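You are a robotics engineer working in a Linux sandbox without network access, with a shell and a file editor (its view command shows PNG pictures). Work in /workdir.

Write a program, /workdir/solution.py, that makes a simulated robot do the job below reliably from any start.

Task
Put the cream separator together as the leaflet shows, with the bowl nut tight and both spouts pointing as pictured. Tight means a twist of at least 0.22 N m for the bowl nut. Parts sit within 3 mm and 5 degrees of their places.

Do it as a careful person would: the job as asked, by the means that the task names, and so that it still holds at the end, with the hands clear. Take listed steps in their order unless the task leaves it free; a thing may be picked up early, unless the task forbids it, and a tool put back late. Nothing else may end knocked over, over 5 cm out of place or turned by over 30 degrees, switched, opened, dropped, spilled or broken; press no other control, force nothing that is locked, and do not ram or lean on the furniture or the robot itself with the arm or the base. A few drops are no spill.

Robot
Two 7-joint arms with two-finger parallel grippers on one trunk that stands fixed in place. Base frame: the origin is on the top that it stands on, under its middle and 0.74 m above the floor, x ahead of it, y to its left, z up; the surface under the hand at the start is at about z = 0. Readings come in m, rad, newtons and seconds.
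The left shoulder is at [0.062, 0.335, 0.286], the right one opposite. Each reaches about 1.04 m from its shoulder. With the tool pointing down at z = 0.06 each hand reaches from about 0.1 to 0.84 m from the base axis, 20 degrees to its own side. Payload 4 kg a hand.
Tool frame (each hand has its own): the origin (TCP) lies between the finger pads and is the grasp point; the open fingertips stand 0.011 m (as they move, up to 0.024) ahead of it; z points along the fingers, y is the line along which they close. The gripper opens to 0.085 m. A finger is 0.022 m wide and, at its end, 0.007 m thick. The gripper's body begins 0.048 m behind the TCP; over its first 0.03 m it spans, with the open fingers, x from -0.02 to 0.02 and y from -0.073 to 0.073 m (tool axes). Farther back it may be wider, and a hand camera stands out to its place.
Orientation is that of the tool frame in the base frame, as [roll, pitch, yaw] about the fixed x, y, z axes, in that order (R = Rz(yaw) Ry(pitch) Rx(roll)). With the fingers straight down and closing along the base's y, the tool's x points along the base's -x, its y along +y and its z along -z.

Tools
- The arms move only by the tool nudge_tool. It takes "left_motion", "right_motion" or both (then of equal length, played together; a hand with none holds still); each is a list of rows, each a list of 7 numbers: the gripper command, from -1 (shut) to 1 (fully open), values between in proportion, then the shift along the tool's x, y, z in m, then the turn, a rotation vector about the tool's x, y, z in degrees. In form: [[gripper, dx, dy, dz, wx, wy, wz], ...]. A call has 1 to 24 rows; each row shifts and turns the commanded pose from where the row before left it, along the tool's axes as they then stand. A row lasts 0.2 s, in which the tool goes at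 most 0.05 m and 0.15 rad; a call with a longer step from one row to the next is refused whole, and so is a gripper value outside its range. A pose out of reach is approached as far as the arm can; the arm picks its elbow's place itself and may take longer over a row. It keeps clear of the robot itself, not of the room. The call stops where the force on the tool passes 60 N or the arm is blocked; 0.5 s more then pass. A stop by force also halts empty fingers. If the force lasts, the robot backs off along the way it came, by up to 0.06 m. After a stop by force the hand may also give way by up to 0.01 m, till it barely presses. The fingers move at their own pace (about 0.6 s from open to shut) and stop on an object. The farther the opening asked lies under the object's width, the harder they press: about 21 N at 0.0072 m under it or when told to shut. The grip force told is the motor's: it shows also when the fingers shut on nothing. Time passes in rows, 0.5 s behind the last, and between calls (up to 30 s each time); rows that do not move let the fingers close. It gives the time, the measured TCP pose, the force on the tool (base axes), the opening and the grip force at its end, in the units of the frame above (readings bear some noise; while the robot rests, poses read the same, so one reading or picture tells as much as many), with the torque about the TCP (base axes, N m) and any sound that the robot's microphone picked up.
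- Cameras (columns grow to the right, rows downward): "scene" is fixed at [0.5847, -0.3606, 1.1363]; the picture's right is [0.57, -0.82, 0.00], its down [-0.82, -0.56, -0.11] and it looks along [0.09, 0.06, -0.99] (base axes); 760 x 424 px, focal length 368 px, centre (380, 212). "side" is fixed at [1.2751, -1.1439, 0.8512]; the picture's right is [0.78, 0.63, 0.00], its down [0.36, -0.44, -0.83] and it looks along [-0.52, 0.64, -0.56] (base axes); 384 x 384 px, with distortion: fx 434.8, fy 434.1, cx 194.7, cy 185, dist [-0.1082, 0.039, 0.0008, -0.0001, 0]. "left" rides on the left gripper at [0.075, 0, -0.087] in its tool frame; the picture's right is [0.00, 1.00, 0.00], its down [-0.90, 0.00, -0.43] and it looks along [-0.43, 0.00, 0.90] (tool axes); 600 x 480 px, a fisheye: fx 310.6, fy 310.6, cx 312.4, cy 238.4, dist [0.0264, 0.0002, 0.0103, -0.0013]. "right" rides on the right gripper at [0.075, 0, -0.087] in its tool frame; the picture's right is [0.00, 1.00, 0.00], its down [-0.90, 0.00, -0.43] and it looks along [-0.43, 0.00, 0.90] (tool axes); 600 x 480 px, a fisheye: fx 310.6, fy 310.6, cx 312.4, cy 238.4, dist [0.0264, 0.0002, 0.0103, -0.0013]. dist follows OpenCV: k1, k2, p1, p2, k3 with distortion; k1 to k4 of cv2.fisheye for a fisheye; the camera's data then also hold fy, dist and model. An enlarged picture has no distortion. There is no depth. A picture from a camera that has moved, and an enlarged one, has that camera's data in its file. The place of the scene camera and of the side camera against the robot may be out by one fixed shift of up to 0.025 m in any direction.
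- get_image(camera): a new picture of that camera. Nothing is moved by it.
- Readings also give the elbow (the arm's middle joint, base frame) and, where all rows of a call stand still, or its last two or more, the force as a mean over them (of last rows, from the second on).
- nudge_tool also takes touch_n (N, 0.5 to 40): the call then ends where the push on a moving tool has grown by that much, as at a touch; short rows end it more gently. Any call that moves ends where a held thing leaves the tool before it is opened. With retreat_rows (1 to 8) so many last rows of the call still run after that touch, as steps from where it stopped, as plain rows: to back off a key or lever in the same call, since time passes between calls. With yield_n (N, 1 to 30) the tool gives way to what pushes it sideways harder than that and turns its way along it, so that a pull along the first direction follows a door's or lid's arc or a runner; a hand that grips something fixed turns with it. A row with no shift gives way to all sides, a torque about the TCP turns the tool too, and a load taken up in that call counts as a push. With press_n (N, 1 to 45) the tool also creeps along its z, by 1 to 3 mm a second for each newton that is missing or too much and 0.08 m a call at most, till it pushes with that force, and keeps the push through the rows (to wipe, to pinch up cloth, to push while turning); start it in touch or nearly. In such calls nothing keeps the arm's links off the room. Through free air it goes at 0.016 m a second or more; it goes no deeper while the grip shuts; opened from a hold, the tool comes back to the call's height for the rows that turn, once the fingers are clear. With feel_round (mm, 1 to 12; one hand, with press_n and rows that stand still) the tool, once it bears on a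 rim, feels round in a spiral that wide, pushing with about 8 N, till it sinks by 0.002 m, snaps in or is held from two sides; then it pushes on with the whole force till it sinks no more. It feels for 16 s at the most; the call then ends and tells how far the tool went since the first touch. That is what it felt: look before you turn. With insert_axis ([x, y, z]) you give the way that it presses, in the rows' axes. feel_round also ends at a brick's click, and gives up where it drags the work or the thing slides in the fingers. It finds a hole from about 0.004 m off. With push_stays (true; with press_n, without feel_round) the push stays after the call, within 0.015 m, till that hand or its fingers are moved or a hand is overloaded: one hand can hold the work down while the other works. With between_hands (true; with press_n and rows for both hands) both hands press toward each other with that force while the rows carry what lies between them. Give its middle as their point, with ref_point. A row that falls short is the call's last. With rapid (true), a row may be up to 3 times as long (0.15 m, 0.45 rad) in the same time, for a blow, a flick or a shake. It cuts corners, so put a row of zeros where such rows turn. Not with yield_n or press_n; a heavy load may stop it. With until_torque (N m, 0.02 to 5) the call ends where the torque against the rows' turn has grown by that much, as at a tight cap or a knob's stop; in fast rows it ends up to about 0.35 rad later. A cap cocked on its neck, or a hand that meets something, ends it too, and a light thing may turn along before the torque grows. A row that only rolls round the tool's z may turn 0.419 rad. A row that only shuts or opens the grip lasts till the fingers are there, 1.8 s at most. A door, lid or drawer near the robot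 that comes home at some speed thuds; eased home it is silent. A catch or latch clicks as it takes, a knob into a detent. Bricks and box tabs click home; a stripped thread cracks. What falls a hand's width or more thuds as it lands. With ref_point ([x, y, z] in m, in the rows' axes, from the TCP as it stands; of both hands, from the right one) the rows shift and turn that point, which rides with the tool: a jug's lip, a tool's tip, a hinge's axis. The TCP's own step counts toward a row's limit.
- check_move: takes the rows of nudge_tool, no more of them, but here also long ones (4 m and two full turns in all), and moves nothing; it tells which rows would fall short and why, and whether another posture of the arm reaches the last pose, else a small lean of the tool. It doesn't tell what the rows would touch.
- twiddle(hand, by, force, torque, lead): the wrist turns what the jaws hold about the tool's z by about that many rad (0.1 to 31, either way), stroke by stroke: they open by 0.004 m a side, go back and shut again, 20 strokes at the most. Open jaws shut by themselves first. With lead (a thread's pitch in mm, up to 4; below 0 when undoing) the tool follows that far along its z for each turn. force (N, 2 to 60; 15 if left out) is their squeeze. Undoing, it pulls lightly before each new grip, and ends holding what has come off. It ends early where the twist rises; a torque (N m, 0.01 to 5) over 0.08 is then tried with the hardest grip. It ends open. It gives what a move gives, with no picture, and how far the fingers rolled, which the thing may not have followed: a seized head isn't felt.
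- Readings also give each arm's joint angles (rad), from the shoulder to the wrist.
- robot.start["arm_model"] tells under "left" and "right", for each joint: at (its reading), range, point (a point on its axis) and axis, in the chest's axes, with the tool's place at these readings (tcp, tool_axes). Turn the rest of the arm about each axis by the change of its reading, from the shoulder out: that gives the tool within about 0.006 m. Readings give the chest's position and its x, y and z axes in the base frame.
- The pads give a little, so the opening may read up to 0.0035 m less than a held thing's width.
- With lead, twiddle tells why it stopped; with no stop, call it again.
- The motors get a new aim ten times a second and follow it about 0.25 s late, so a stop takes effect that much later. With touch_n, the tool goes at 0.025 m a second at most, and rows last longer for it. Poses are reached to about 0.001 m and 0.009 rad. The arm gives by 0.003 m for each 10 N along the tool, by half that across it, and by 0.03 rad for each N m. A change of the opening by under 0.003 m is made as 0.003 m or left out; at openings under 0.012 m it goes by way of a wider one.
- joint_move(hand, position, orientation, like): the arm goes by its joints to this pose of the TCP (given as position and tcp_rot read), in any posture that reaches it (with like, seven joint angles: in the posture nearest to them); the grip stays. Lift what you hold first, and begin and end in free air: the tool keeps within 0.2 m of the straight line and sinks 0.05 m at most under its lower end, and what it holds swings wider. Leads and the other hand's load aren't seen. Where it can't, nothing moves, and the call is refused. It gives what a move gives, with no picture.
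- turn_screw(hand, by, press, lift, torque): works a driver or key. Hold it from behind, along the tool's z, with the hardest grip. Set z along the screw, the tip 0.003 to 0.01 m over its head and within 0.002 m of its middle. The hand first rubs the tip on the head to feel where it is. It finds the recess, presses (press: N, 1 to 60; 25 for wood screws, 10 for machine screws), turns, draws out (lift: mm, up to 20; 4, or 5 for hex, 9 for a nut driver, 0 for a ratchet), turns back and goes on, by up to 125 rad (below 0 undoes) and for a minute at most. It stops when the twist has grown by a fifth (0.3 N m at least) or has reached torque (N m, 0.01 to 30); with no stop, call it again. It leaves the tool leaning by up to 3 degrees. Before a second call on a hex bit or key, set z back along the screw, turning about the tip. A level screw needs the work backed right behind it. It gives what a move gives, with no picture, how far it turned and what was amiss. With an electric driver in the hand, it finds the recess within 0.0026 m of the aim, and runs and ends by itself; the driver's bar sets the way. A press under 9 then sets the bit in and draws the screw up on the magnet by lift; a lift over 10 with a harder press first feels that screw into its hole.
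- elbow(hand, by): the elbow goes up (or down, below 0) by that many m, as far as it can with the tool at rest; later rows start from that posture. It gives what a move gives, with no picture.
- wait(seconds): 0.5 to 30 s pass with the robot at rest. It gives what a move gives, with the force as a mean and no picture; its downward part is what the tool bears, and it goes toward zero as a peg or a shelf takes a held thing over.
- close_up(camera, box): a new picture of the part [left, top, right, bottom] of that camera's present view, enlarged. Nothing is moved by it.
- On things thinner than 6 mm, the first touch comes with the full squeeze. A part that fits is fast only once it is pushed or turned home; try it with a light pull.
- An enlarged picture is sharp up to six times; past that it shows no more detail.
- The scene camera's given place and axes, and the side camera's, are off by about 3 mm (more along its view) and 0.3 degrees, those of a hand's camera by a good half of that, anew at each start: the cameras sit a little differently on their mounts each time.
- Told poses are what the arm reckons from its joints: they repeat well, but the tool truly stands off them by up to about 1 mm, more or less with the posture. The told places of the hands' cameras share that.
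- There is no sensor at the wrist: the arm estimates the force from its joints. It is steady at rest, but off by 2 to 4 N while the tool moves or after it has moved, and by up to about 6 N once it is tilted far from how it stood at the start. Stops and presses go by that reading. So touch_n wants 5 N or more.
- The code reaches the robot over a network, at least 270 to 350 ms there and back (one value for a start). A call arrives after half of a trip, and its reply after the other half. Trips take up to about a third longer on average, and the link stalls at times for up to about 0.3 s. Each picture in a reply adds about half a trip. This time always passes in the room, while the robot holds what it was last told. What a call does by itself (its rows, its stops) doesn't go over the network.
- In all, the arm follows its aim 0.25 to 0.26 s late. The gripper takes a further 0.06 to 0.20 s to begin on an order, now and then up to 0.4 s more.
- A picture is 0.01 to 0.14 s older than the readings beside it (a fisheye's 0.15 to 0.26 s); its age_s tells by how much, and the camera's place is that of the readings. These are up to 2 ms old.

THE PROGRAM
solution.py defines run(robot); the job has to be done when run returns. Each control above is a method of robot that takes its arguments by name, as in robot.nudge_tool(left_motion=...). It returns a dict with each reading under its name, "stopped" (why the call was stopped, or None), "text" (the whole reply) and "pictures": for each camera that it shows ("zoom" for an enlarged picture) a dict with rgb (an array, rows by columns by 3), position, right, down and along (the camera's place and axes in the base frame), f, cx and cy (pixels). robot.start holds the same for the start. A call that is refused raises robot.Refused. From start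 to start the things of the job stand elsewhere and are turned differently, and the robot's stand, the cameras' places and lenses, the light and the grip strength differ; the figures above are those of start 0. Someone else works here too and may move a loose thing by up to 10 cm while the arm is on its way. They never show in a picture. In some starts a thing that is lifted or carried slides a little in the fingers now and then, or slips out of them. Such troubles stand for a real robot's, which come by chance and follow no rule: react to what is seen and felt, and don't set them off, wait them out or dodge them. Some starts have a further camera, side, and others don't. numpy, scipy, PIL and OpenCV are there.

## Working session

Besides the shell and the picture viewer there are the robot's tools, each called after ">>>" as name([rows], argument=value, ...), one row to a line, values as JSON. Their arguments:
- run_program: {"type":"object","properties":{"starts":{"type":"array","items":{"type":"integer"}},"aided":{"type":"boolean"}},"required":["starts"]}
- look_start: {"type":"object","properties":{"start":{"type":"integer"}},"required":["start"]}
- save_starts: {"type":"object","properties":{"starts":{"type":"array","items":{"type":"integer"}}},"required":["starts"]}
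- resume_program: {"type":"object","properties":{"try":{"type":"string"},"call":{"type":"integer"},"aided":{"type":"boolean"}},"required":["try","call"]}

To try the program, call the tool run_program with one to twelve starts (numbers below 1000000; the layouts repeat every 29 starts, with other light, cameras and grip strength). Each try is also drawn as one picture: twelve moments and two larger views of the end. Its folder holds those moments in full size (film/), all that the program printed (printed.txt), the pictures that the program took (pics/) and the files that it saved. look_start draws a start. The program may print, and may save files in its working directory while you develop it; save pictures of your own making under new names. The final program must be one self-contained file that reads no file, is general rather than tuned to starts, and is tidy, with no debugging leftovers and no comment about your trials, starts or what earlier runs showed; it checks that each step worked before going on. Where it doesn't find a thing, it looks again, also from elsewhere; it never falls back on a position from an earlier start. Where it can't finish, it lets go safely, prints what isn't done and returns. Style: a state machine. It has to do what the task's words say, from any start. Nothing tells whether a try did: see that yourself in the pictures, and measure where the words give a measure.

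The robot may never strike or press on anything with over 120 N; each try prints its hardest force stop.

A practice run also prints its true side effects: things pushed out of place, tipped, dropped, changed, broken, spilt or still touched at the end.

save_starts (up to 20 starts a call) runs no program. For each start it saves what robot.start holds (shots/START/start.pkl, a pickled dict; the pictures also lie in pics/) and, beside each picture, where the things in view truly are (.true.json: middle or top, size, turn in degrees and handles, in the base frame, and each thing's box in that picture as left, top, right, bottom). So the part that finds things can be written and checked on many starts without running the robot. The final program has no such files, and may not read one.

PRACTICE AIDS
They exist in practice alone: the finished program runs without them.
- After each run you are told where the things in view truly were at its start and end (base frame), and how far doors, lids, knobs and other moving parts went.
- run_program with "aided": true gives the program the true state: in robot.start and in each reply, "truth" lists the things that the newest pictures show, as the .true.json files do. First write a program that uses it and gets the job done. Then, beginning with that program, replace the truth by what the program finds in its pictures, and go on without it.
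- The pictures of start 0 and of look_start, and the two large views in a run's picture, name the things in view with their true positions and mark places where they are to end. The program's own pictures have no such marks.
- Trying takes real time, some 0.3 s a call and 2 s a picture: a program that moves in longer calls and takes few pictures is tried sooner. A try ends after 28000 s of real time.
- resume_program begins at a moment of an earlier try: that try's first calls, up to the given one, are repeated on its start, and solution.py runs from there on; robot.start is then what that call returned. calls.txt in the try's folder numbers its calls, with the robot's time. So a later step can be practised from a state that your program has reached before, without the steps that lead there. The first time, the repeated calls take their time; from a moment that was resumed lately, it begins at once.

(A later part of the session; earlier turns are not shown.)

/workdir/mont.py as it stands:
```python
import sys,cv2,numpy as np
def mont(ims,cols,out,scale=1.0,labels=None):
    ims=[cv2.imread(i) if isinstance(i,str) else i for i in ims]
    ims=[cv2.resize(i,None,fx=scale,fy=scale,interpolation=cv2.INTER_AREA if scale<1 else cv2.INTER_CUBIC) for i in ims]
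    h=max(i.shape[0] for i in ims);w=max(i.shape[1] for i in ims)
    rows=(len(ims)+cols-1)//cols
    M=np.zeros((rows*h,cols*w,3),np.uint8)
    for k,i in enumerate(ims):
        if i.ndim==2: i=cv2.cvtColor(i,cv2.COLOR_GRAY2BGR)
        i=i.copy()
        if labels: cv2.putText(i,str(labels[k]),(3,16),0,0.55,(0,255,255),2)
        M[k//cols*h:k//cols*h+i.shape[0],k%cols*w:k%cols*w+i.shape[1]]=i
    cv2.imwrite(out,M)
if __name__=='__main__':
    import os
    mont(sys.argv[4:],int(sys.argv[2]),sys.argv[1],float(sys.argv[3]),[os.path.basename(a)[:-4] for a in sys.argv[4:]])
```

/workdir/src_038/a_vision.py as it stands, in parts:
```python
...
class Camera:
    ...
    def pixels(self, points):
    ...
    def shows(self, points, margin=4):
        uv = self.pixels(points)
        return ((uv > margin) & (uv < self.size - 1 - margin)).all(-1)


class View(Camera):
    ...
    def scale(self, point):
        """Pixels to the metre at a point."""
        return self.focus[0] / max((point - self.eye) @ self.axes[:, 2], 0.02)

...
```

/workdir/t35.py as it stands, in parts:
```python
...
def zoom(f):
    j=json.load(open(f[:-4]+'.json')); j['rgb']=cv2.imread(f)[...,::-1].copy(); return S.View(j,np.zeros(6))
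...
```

```bash
cd /workdir; grep -c "experiment: dropped" runs/038_start*/log.txt | tr '\n' ' '; for s in 8 9; do echo "=== $s"; n=$(grep -n "experiment: dropped" runs/038_start$s/log.txt | tail -1 | cut -d: -f1); tail -n +$n runs/038_start$s/log.txt | cut -c1-150 | head -70; done
```

```text
runs/038_start10/log.txt:8 runs/038_start11/log.txt:4 runs/038_start13/log.txt:6 runs/038_start14/log.txt:1 runs/038_start15/log.txt:4 runs/038_start17/log.txt:8 runs/038_start8/log.txt:1 runs/038_start9/log.txt:2 === 8
[167] experiment: dropped DISC right [ 574.6 -538.6   92.2]
[167] carry(5) INTERRUPTED dropped on purpose [ 575.1 -538.6  110.8] w 55.5 [-0.4  0.8  0.   1.4 -0.   1.   0.4]
[169] recover(5) -> SEARCH t=408
[171]   fit dropped_sightings DISC d [ 5.  -0.9  3.5] at [ 579.6 -639.6   23.5] tilt 0.3 0.91
[171]   fit dropped_sightings DISC d [5.3 1.  6.1] at [ 579.9 -637.6   29.1] tilt 151.0 0.64
[171]   fit dropped_sightings DISC d [-0.1 34.3  6.3] at [ 574.5 -554.3   26.3] tilt 37.0 0.54
[171]   fit dropped_sightings DISC d [ -0.1 -15.7   6.3] at [ 574.5 -554.3   26.3] tilt 37.1 0.53
[171]   fit dropped_sightings DISC d [-5.4 33.5  3.5] at [ 569.2 -405.1   23.5] tilt 12.0 0.54
[171]   fit dropped_sightings DISC d [-10.4   2.9   3. ] at [ 664.2 -635.7   23. ] tilt 1.0 0.95
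[171]   fit dropped_sightings DISC d [-13.8   5.5  15.2] at [ 660.8 -633.2   38.2] tilt 145.3 0.80
[171]   fit dropped_sightings DISC d [-13.8 -19.6   3.2] at [ 660.8 -558.2   23.2] tilt 0.7 0.91
[171]   fit dropped_sightings DISC d [-16.  -19.6   8.3] at [ 658.6 -558.3   31.3] tilt 154.4 0.67
[171] search(5) -> CHOOSE t=411 TANK 469,162,6 DISC 662,-558,22 DISC 665,-636,22 DISC 580,-639,22 COPPER 571,-405,21 PLUG 494,-642,0 CREAM 645,198,9 N
[171] choose(5) -> LOCATE t=411
[173]   fit measure DISC d [-9.9  9.4  5.4] at [ 564.6 -544.9   31.6] tilt 34.2 0.17
[173]   fit measure DISC d [ 7.  -0.6 -7.2] at [ 581.5 -554.9   19. ] tilt 43.8 0.23
[173]   fit measure DISC d [ 1.2 -5.4 -8.4] at [ 574.7 -556.2   28.6] tilt 175.4 0.31
[173] locate(5) -> SEARCH t=420 right 105 0 False 105.00
[175]   fit dropped_sightings DISC d [ 40.  -18.2  -4.5] at [ 564.5 -522.5   15.5] tilt 2.7 0.53
[175]   fit dropped_sightings DISC d [ 5.7 15.3  4.7] at [ 580.2 -639.    24.7] tilt 0.8 0.80
[175]   fit dropped_sightings DISC d [ 6.1 16.5  3.6] at [ 580.6 -637.8   26.6] tilt 148.3 0.58
[175]   fit dropped_sightings DISC d [ -9.9 -18.   -5.5] at [ 564.6 -522.3   14.5] tilt 0.8 0.58
[175]   fit dropped_sightings DISC d [ -9.2 -19.1  -0.3] at [ 565.3 -523.4   22.7] tilt 164.6 0.64
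[175]   fit dropped_sightings DISC d [-11.4  20.8   6.7] at [ 663.1 -633.5   29.7] tilt 140.5 0.66
[175]   fit dropped_sightings DISC d [-11.8 -28.8   8.5] at [ 662.7 -633.    31.5] tilt 139.7 0.65
[175]   fit dropped_sightings DISC d [-13.2  -3.9   3.3] at [ 661.3 -558.2   23.3] tilt 0.6 0.96
[175]   fit dropped_sightings DISC d [-15.1  -3.5   7.8] at [ 659.4 -557.8   30.8] tilt 155.9 0.68
[175] search(5) -> CHOOSE t=427 TANK 469,162,6 DISC 662,-558,22 DISC 665,-636,22 DISC 580,-639,22 COPPER 571,-405,21 PLUG 494,-642,0 CREAM 645,198,9 N
[175] choose(5) -> LOCATE t=427
[177]   fit measure DISC d [-0.1 -0.3 -0.3] at [ 564.2 -522.2   10.3] tilt 0.2 0.91
[177]   fit measure DISC d [0.  0.1 0.1] at [ 564.2 -522.1   10.1] tilt 0.1 0.87
[177] locate(5) -> APPROACH t=437 right 75 0 False 75.00
[180]   fit approach DISC d [ 0.1 -0.  -0.5] at [ 564.3 -522.1    9.5] tilt 0.2 0.86
[180] approach(5) -> PICK t=441
[183] pick(5) -> LOCATE t=448 w 59.9 [ -7  46  23  86 -21  53 -68]
[186]   fit measure DISC d [ 7.3 -1.5  0.4] at [ 571.5 -523.6   10.4] tilt 0.2 0.86
[186]   fit measure DISC d [-0.  -0.1  0.2] at [ 571.5 -523.7   10.2] tilt 0.1 0.88
[186] locate(5) -> APPROACH t=455 right 255 0 False 255.00
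[188] approach(5) -> PICK t=460
[191] pick(5) -> LOCATE t=466 w 60.3 [-33  49 -21  83  20  52  81]
[194]   fit measure DISC d [ 6.3 -0.5  0.3] at [ 577.8 -524.2   10.3] tilt 0.3 0.86
[194]   fit measure DISC d [0.  0.1 0.1] at [ 577.8 -524.1   10.1] tilt 0.1 0.83
[194] locate(5) -> APPROACH t=474 right 120 0 False 120.00
[197]   fit approach DISC d [ 0.2  0.1 -0.2] at [ 578.  -524.     9.8] tilt 0.2 0.87
[197] approach(5) -> PICK t=479
[200] pick(5) -> LOCATE t=486 w 60.3 [-13  47  13  82 -12  52 -31]
[202]   fit measure DISC d [8.4 3.5 0.1] at [ 586.2 -520.6   10.1] tilt 0.2 0.91
[202]   fit measure DISC d [-0.  -0.   0.1] at [ 586.2 -520.6   10.1] tilt 0.1 0.92
[202] locate(5) -> APPROACH t=491 right 105 0 False 105.00
[205]   fit approach DISC d [ 0.6 -0.8 -0.4] at [ 586.8 -521.4    9.6] tilt 0.2 0.84
[205] approach(5) -> PICK t=500
[206]   STOP nudge_tool stopped in row 1 (right hand): the held thing left the tool; the commanded pose is now the measured one
[208] pick(5) -> LOCATE t=505 w 60.3 [-11  47  17  80 -16  54 -43]
[210]   fit measure DISC d [13.4 -1.9  7.1] at [ 599.6 -522.6   17.1] tilt 4.8 0.26
[210]   fit measure DISC d [14.9  1.  -1.6] at [ 601.1 -519.6    8.4] tilt 8.3 0.45
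[210]   fit measure DISC d [13.   6.3 -2.9] at [ 599.2 -514.4   19.1] tilt 156.6 0.20
[210] locate(5) -> SEARCH t=508 right 75 0 False 75.00
[212]   fit dropped_sightings DISC d [ -6.2 -19.3   3.5] at [ 580.1 -639.9   23.5] tilt 0.4 0.92
[212]   fit dropped_sightings DISC d [ -5.7 -17.7   3.5] at [ 580.5 -638.4   26.5] tilt 146.4 0.60
[212]   fit dropped_sightings DISC d [ 16.2   1.5 -10.7] at [ 602.4 -519.2    9.3] tilt 1.3 0.72
[212]   fit dropped_sightings DISC d [16.3  0.8 -8. ] at [ 602.5 -519.8   15. ] tilt 171.5 0.70
[212]   fit dropped_sightings DISC d [-16.9  15.9   2.2] at [ 569.3 -404.8   22.2] tilt 10.0 0.56
[212]   fit dropped_sightings DISC d [25.  12.2  3.5] at [ 661.2 -558.4   23.5] tilt 0.7 0.96
[212]   fit dropped_sightings DISC d [23.6 12.7  6.6] at [ 659.8 -557.9   29.6] tilt 159.0 0.68
[212]   fit dropped_sightings DISC d [-33.7   1.4 -10.8] at [ 602.5 -519.2    9.2] tilt 2.1 0.72
[212]   fit dropped_sightings DISC d [-33.6   0.8  -7.7] at [ 602.6 -519.9   15.3] tilt 170.9 0.69
[212]   fit dropped_sightings DISC d [-21.7 -15.2   3.7] at [ 664.5 -635.9   23.7] tilt 1.7 0.95
[212]   fit dropped_sightings DISC d [-23.7 -12.3  14.3] at [ 662.6 -632.9   37.3] tilt 145.1 0.76
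[212]   fit dropped_sightings DISC d [-25.   12.2   3.4] at [ 661.3 -558.5   23.4] tilt 0.8 0.96
[212]   fit dropped_sightings DISC d [-26.5  12.7   7.2] at [ 659.7 -558.    30.2] tilt 158.7 0.69
=== 9
[169] experiment: dropped DISC right [ 608.9 -381.9  120.5]
[169] carry(6) INTERRUPTED dropped on purpose [ 609.7 -381.9  138.3] w 55.3 [-0.   0.7  0.1  1.4 -0.1  1.1  0.2]
[171] recover(6) -> SEARCH t=415
[173]   fit dropped_sightings DISC d [-13.9  17.7   5.4] at [ 595.  -414.2   25.4] tilt 9.2 0.55
[176]   fit dropped_sightings DISC d [-6.4 -5.3  6.5] at [ 593.6 -415.3   29.5] tilt 155.8 0.64
[182]   fit dropped_sightings DISC d [-14.3  21.8   3.5] at [ 585.7 -648.2   23.5] tilt 0.5 0.92
[182]   fit dropped_sightings DISC d [-15.3  21.6   8.4] at [ 584.7 -648.4   31.4] tilt 167.0 0.81
[182]   fit dropped_sightings DISC d [ -9.7 -22.9 -10.1] at [ 590.3 -642.9   12.9] tilt 149.6 0.55
[182]   fit dropped_sightings DISC d [20.2 18.2  3.9] at [ 670.2 -651.8   23.9] tilt 0.2 0.92
[182]   fit dropped_sightings DISC d [16.8 18.1 10.8] at [ 666.8 -651.9   33.8] tilt 143.8 0.77
[182]   fit dropped_sightings DISC d [-29.7  18.2   3.6] at [ 670.3 -651.8   23.6] tilt 0.1 0.91
[182]   fit dropped_sightings DISC d [-33.1  18.2  10.4] at [ 666.9 -651.8   33.4] tilt 143.8 0.77
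[182]   fit dropped_sightings DISC d [-31.2 -25.5   4.1] at [ 668.8 -645.5   24.1] tilt 33.5 0.50
[189] search(6) -> VERIFY t=526 TANK 465,167,10 DISC 585,-648,22 DISC 670,-651,22 PLUG 500,-644,9 HOOD 503,-566,9 NUT 599,-333,0 CREAM 645,186,11 FLOA
[192]   fit verify DISC d [ 0.2  0.  -1.9] at [ 544.  -190.3  101.8] tilt 0.3 0.69
[192]   fit verify DISC d [  0.2   0.  -17.6] at [ 544.  -190.3  101.8] tilt 0.2 0.69
[194]   fit verify DISC d [ 0.3 -0.1 -2.2] at [ 544.1 -190.3  101.6] tilt 0.3 0.76
[194]   fit verify DISC d [  0.3  -0.1 -17.8] at [ 544.1 -190.3  101.5] tilt 0.3 0.76
[194] verify(6) -> SEARCH t=562
[199]   fit dropped_sightings DISC d [-22.2   3.5   2.5] at [ 527.8 -186.5   22.5] tilt 30.0 0.57
[207]   fit dropped_sightings DISC d [-5.4 -4.5  5. ] at [ 594.6 -414.5   28. ] tilt 177.7 0.53
[215]   fit dropped_sightings DISC d [-14.5  21.3   3.9] at [ 585.5 -648.7   23.9] tilt 0.3 0.93
[215]   fit dropped_sightings DISC d [-14.5  21.9   7.3] at [ 585.5 -648.1   30.3] tilt 171.4 0.77
[215]   fit dropped_sightings DISC d [-14.5 -28.7   3.9] at [ 585.5 -648.7   23.9] tilt 0.2 0.93
[215]   fit dropped_sightings DISC d [-14.6 -28.1   7.2] at [ 585.4 -648.1   30.2] tilt 171.6 0.75
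[215]   fit dropped_sightings DISC d [17.8 18.4  9.2] at [ 667.8 -651.6   32.2] tilt 151.2 0.77
[215]   fit dropped_sightings DISC d [ 23.  -26.5  -3.9] at [ 673.  -646.5   19.1] tilt 142.4 0.52
[215]   fit dropped_sightings DISC d [-24.8  16.5  -1.7] at [ 675.2 -653.5   18.3] tilt 19.1 0.64
[215] search(6) -> CHOOSE t=677 DISC 585,-648,23 HOOD 503,-567,9 TANK 466,168,10 DISC 670,-652,22 PLUG 498,-646,0 NUT 597,-336,9 CREAM 645,187,12 SKIM
[215] choose(6) -> LOCATE t=677
[217]   fit measure DISC d [0.3 0.3 0.6] at [ 585.8 -648.6   23.6] tilt 0.1 0.89
[217]   fit measure DISC d [-0.4  0.   0.4] at [ 585.5 -648.6   22.9] tilt 0.2 0.86
[217] locate(6) -> APPROACH t=699 right 180 0 False 180.00
[220]   fit approach DISC d [ 0.4 -0.1  0.7] at [ 585.8 -648.7   23.2] tilt 0.1 0.96
[220] approach(6) -> PICK t=703
[222] pick(6) -> CARRY t=707 w 48.8 [-27  54   8  65  -8  61  36]
[225]   fit measure_guide STAND d [-0.   0.1 -0.2] at [ 543.7 -190.1    1.1] tilt 0.4 0.61
[225] carry(6) -> ALIGN t=714
[226]   fit measure_held DISC d [ 0.5 -0.2  0.6] at [ 544.5 -191.1  191.5] tilt 0.3 0.98
[227] align(6) -> INSERT t=716
[230]   touch [ 543.1 -189.7  123.4] [0.5 0.  0.6]
[230] insert(6) -> RELEASE t=726 [-0.2  0.3  1.7] w 48.8
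[232] release(6) -> VERIFY t=729 [ 21  31   8  84  -5  65 -12]
[234]   fit verify DISC d [-0.  -0.1  0.9] at [ 543.7 -190.2  104.7] tilt 0.2 0.75
[234] verify(6) -> CHOOSE t=731
[234] choose(7) -> LOCATE t=731
[236]   fit measure DISC d [0.7 0.6 0.9] at [ 671.  -651.9   23.7] tilt 0.2 0.86
[236]   fit measure DISC d [-0.5  0.   0.4] at [ 670.6 -651.9   22.9] tilt 0.2 0.85
[236] locate(7) -> APPROACH t=736 right 180 0 False 180.00
[239]   fit approach DISC d [ 0.1 -0.1  0.9] at [ 670.7 -652.    23.4] tilt 0.2 0.98
[239] approach(7) -> PICK t=740
[241] pick(7) -> CARRY t=744 w 48.8 [-26  66   8  38  -7  76  30]
[244]   fit measure_guide STAND d [-0.2  0.1 -0. ] at [ 543.5 -190.     1.1] tilt 0.5 0.61
[244] carry(7) -> ALIGN t=751
[245]   fit measure_held DISC d [ 0.3 -0.1  0.3] at [ 543.  -190.5  190. ] tilt 0.9 0.96
[246] align(7) -> INSERT t=753
[251]   touch [ 543.8 -189.7  126.4] [-0.6  0.3  0.3]
[251] insert(7) -> RELEASE t=765 [0.5 0.4 1.4] w 48.8
[253] release(7) -> VERIFY t=768 [ 20  31   7  84  -5  65 -12]
[255]   fit verify DISC d [0.2 0.1 1.1] at [ 543.7 -189.9  108.1] tilt 0.1 0.70
[255] verify(7) -> CHOOSE t=770
[255] choose(8) -> SEARCH t=770
[276] search(8) -> CHOOSE t=843 TANK 465,167,10 HOOD 503,-566,9 PLUG 500,-644,9 NUT 599,-333,0 CREAM 644,186,11 FLOAT 679,-418,9 SKIM 642,-19,11 CHAMB
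[276] choose(8) -> SEARCH t=843
[297] search(8) -> CHOOSE t=933 HOOD 503,-567,9 TANK 465,169,10 NUT 597,-336,10 PLUG 497,-646,0 CREAM 645,187,12 SKIM 642,-18,10 FLOAT 679,-418,9 COPP
[297] choose(8) -> SEARCH t=933
[318] search(8) -> CHOOSE t=1018 TANK 465,167,10 PLUG 500,-644,9 HOOD 503,-566,9 NUT 597,-335,10 CREAM 645,186,11 FLOAT 679,-418,9 SKIM 641,-19,11 CHA
[318] choose(8) -> SEARCH t=1018
[339] search(8) -> CHOOSE t=1122 HOOD 503,-567,9 TANK 466,169,10 PLUG 500,-645,9 NUT 597,-336,10 CREAM 645,187,12 SKIM 642,-18,11 FLOAT 679,-418,9 CHA
[339] choose(8) -> SEARCH t=1122
```

```bash
cd /workdir && grep -v "fit dropped" runs/038_start8/log.txt | tail -16 | cut -c1-140; n=$(grep -n "experiment: dropped" runs/038_start15/log.txt | tail -1 | cut -d: -f1); tail -n +$n runs/038_start15/log.txt | cut -c1-130 | head -14;  grep -h "experiment: dropped" runs/038_start*/log.txt | awk '{print $4}' | sort | uniq -c | tr '\n' ' '; grep "experiment: dropped" runs/038_start14/log.txt; python3 - <<'EOF'
import cv2,glob,numpy as np
from t35 import *
ims=[]
def crop(d,k,pt,sz=150):
    fs=sorted(glob.glob(d+'/pics/*_zoom.png'))
    for f in fs[::-1][k:]:
        v=zoom(f)
        if v.shows(np.array(pt),50):
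            u,w=v.pixels(np.array(pt)); s=int(.11*v.scale(np.array(pt))); return cv2.resize(cv2.getRectSubPix(v.rgb[...,::-1].copy(),(s,s),(float(u),float(w))),(450,450),interpolation=cv2.INTER_CUBIC)
ims=[cv2.imread(glob.glob('runs/038_start8/ov/177_measure_5.jpg')[0]),cv2.imread('runs/038_start8/ov/180_approach_5.jpg'),crop('runs/038_start9',0,(.622,-.415,.033)),crop('runs/038_start14',0,(.515,-.314,.025)),crop('runs/038_start15',0,(.571,-.268,.024))]
mont([cv2.resize(i,(450,450)) for i in ims],5,'v/m.png',.85)
EOF
```

```text
[221] search(5) -> CHOOSE t=573 DISC 660,-559,24 DISC 664,-636,22 DISC 579,-640,22 COPPER 569,-406,22 DISC 601,-518,10 PLUG 493,-643,0 NUT 5
[221] choose(5) -> LOCATE t=573
[223]   fit measure DISC d [ 1.3 -0.2  0. ] at [ 602.8 -518.7   10.5] tilt 0.4 0.83
[223]   fit measure DISC d [-0.1  0.   0.2] at [ 602.7 -518.7   10.2] tilt 0.1 0.85
[223] locate(5) -> APPROACH t=597 right 180 0 False 180.00
[225] approach(5) -> PICK t=602
[228] pick(5) -> LOCATE t=607 w 60.3 [-20  50  -1  76   1  54  19]
[230]   fit measure DISC d [ 2.2 -8.   0.1] at [ 604.9 -526.7   10.1] tilt 0.2 0.88
[230]   fit measure DISC d [-0. -0.  0.] at [ 604.9 -526.7   10. ] tilt 0.1 0.83
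[230] locate(5) -> APPROACH t=611 right 210 0 False 210.00
[232]   touch [ 605.2 -527.5   46. ] [ 2.  -2.   0.2]
[232] approach(5) INTERRUPTED something is in the fingers' way [ 605.2 -527.5   46. ] w 62.9 [-0.4  0.9 -0.1  1.3  0.1  0.9  0.8]
[233] recover(5) -> CHOOSE t=618
[233] choose(5) -> LOCATE t=618
[233] give_up(5) -> FINISH t=618
[234] finish(5) -> END t=622
[288] experiment: dropped COPPER right [ 568.2 -286.6  140.7]
[288] carry(9) INTERRUPTED dropped on purpose [ 567.9 -286.7  178.4] w 34.4 [ 0.1  0.6 -0.   1.5 -0.   1.1 -0.1]
[290] recover(9) -> SEARCH t=677
[295]   fit dropped_sightings COPPER d [-34.3  -9.5   0.9] at [ 715.7 -149.5   20.9] tilt 63.4 0.74
[298]   fit dropped_sightings COPPER d [-30.6 -33.9  -6.6] at [ 719.4 -493.9   13.4] tilt 64.0 0.89
[298]   fit dropped_sightings COPPER d [-33.4  13.   -0.3] at [ 716.6 -397.    19.7] tilt 63.8 0.75
[298]   fit dropped_sightings COPPER d [-37.7 -24.4   8.4] at [ 712.3 -384.4   28.4] tilt 63.6 0.75
[298] search(9) -> CHOOSE t=702 NUT 600,-326,10 FLOAT 681,-408,9 HOOD 504,-555,9 CHAMBER 436,-27,0 SKIM 635,-20,9 COPPER 719,-493,
[298] choose(9) -> LOCATE t=702
      5 BOTTOM       1 CHAMBER       1 COPPER       4 CREAM       8 DISC       3 DISTRIBUTOR       3 FLOAT       1 GASKET       2 HOOD       4 PLUG       1 SKIM       1 TANK [37] experiment: dropped BOTTOM right [ 532.1 -250.1  170.9]
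```

View /workdir/v/m.png

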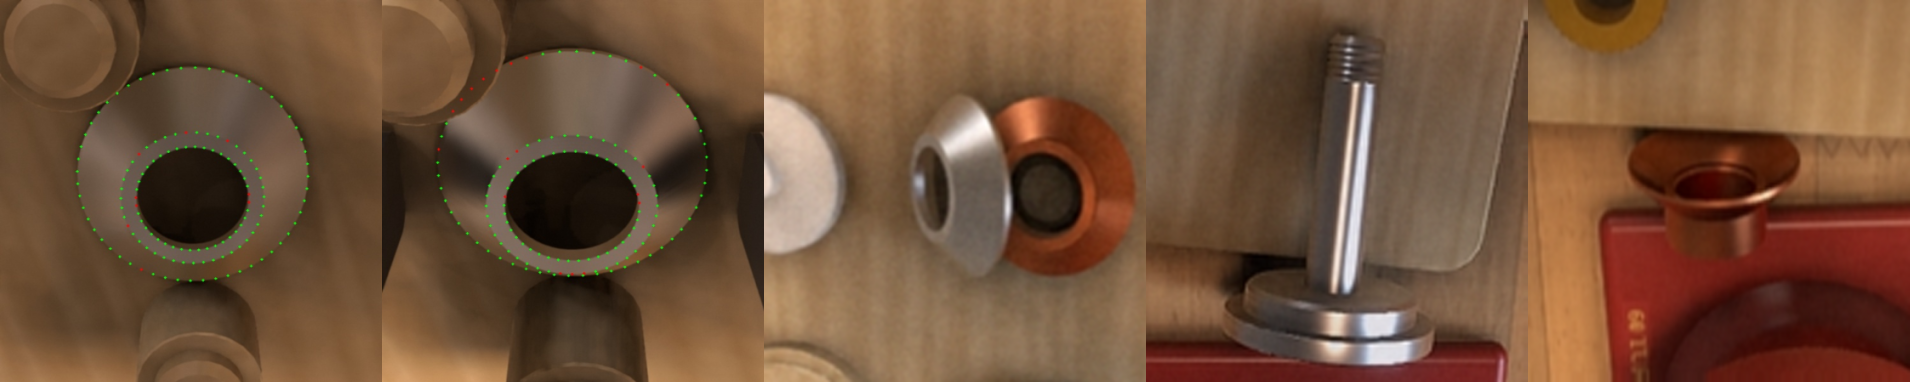

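```bash
cd /workdir && wc -l src/*.py && cat src/d_table.py
```

```text
  454 src/a_vision.py
  128 src/b_parts.py
  180 src/c_hand.py
  136 src/d_table.py
  757 src/e_job.py
 1655 total


# ------------------------------------------------------------------- table

LEVELS = np.array([0.0, 10.0, 22.5]) * MM   # the table, the trays, the pegs
SPOUTS = (SKIM, CREAM)
TIPPY = (GASKET, DISTRIBUTOR, DISC, COPPER, NUT, FLOAT)     # light parts, that may come to lie aslant


@dataclass(eq=False)
class Part:
    """A part that has been seen. Its turn is the bearing of a spout's tube or of the stand's front."""
    shape: Shape
    pose: Pose
    turn: float = 0.0

    @property
    def middle(self):
        return self.pose.along(self.shape.height / 2)

    @property
    def top(self):
        return self.pose.along(self.shape.height)

    @property
    def extent(self):
        """Radius about its axis within which all of it lies."""
        return TUBE[1, 0] + TUBE_RADIUS if self.shape in SPOUTS else self.shape.radius

    @property
    def is_pegged(self):
        return self.shape is PLUG or self.pose.foot[2] > LEVELS[1] + 5 * MM

    def points(self):
        """Points all over it."""
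        points = [circle(radius, z, int(12 + 600 * self.shape.radius)) for radius, z in self.shape.section]
        if self.shape is STAND:
            points.append(GEARS)
        if self.shape in SPOUTS:
            points += [np.linspace(*TUBE, 8) + np.array([0.003, y, TUBE_RADIUS]) for y in (-TUBE_RADIUS, TUBE_RADIUS)]
        return self.pose.foot + np.vstack(points) @ (swing(UP, self.pose.axis) @ turn(UP, self.turn)).T


def credit(view, shape, pose):
    """How well a picture bears out a part at a pose: its edges' support, less for a wrong colour
    and for a part that shows only in part."""
    shape, frame = shape.drawing(pose), swing(UP, pose.axis)
    points = pose.foot + shape.outline((view.eye - pose.foot) @ frame)[0] @ frame.T
    tint = view.tint(shape, pose)
    coloured = tint is not None and COLOURS[shape.colour](*tint)
    return pose.support * min(1.0, view.clear(points).mean() + 0.25) * (1.0 if coloured else 0.6)


def measure_turn(view, part, spread=180):
    """Measures the bearing of a spout's tube or of the stand's front, within spread
    degrees of what it was; tells whether it showed."""
    lines = PLATE if part.shape is STAND else tube_edges
    behind = [(part.shape, part.pose)]
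    rough, _ = view.best_turn(lines, part.pose, part.turn + np.arange(-spread, spread, 1.5), behind)
    if part.shape is STAND:
        back = np.linspace((-76, -55, 7), (-76, 55, 7), 12) * MM
        rough = max((rough, rough + 180), key=lambda angle: log_colour(
            sample(view.rgb, view.pixels(part.pose.foot + back @ turn(UP, angle).T)))[0])
    angle, share = view.best_turn(lines, part.pose, rough + np.arange(-11, 11, 0.25), behind)
    if share > 0.3:
        part.turn = wrap(angle)
    return share > 0.3


def sightings(view, wanted):
    """What a picture may show of the wanted parts (shape: count), as (credit, part)."""
    plan, found = Plan(view), []
    for shape, count in wanted.items():
        for guesses in plan.search(shape, LEVELS[:1] if shape is STAND else LEVELS, 5 + count):
            part = Part(shape, view.fit(shape, guesses, reach=2 * MM, depth=0, slack=1.5 * MM))
            merit = credit(view, shape, part.pose)
            if merit > 0.5:
                if shape in (STAND, *SPOUTS):
                    measure_turn(view, part)
                found.append((merit, part))
    return found


def fallen_poses(shape, middle):
    """The poses in which a part may lie that has fallen over."""
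    fall = FALLS.get(shape)
    return Pose(middle - shape.height / 2 * UP).tipped(middle, fall.tilts, fall.step) if fall else []


def dropped_sightings(view, shape, centre):
    """What a picture may show, round about a point, of a part that lies aslant or has fallen over."""
    found = []
    for offset in product(np.arange(-0.1, 0.11, 0.05), repeat=2):
        place = at_height(centre[:2] + offset, 0.02)
        aslant = Pose(place).tipped(place, range(0, 37, 12), 12) if shape in TIPPY else []
        for guesses in filter(None, (aslant, fallen_poses(shape, place - 3 * MM * UP))):
            pose = view.fit(shape, guesses, reach=0.027, depth=0, slack=0.01, lean=10.0)
            found.append((credit(view, shape, pose), Part(shape, pose)))
    return [sighting for sighting in found if sighting[0] > 0.5]


def peg_under(part):
    """Points on top of the peg or the holder that a part stands on at first."""
    radius, height = (28, 29) if part.shape is GASKET else (13, 35)
    return at_height(part.pose.foot, 0) + circle(radius * MM, height * MM, 20)


def sort_out(seen, wanted, known):
    """The likeliest of the sightings, no more than are wanted, clear of each other and of the known parts."""
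    found = []
    for _, part in sorted(seen, key=lambda sighting: -sighting[0]):
        taken = sum(other.shape is part.shape for other in found)
        free = all(apart(part.middle, other.middle) > 0.75 * max(part.shape.radius, other.shape.radius) + 5 * MM
                   for other in [*known, *found])
        if free and taken < wanted[part.shape]:
            found.append(part)
    return found


def clearance(points, place, axes, opening):
    """The least gap between the points and a gripper that comes straight down to a pose."""
    points = points[np.hypot(*(points - place + 0.1 * axes[:, 2])[:, :2].T) < 0.2]
    gaps = [1.0]
    for drop in np.arange(0, 0.081, 0.02):
        local = (points - place - drop * UP) @ axes
        for low, high in gripper_boxes(opening):
            outside = np.maximum(low - local, local - high)
            gap = np.linalg.norm(np.maximum(outside, 0), axis=1) + np.minimum(outside.max(1), 0)
            gaps.append(gap.min(initial=1.0))
    return min(gaps)


def headroom(points, place, radius):
    """The height above which something of this radius, under a gripper, is clear of the points round a place."""
    off = np.hypot(*(points - place)[:, :2].T)
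    return float(np.max(points[:, 2] - 1.5 * np.maximum(off - radius, 0), initial=0.04))
```

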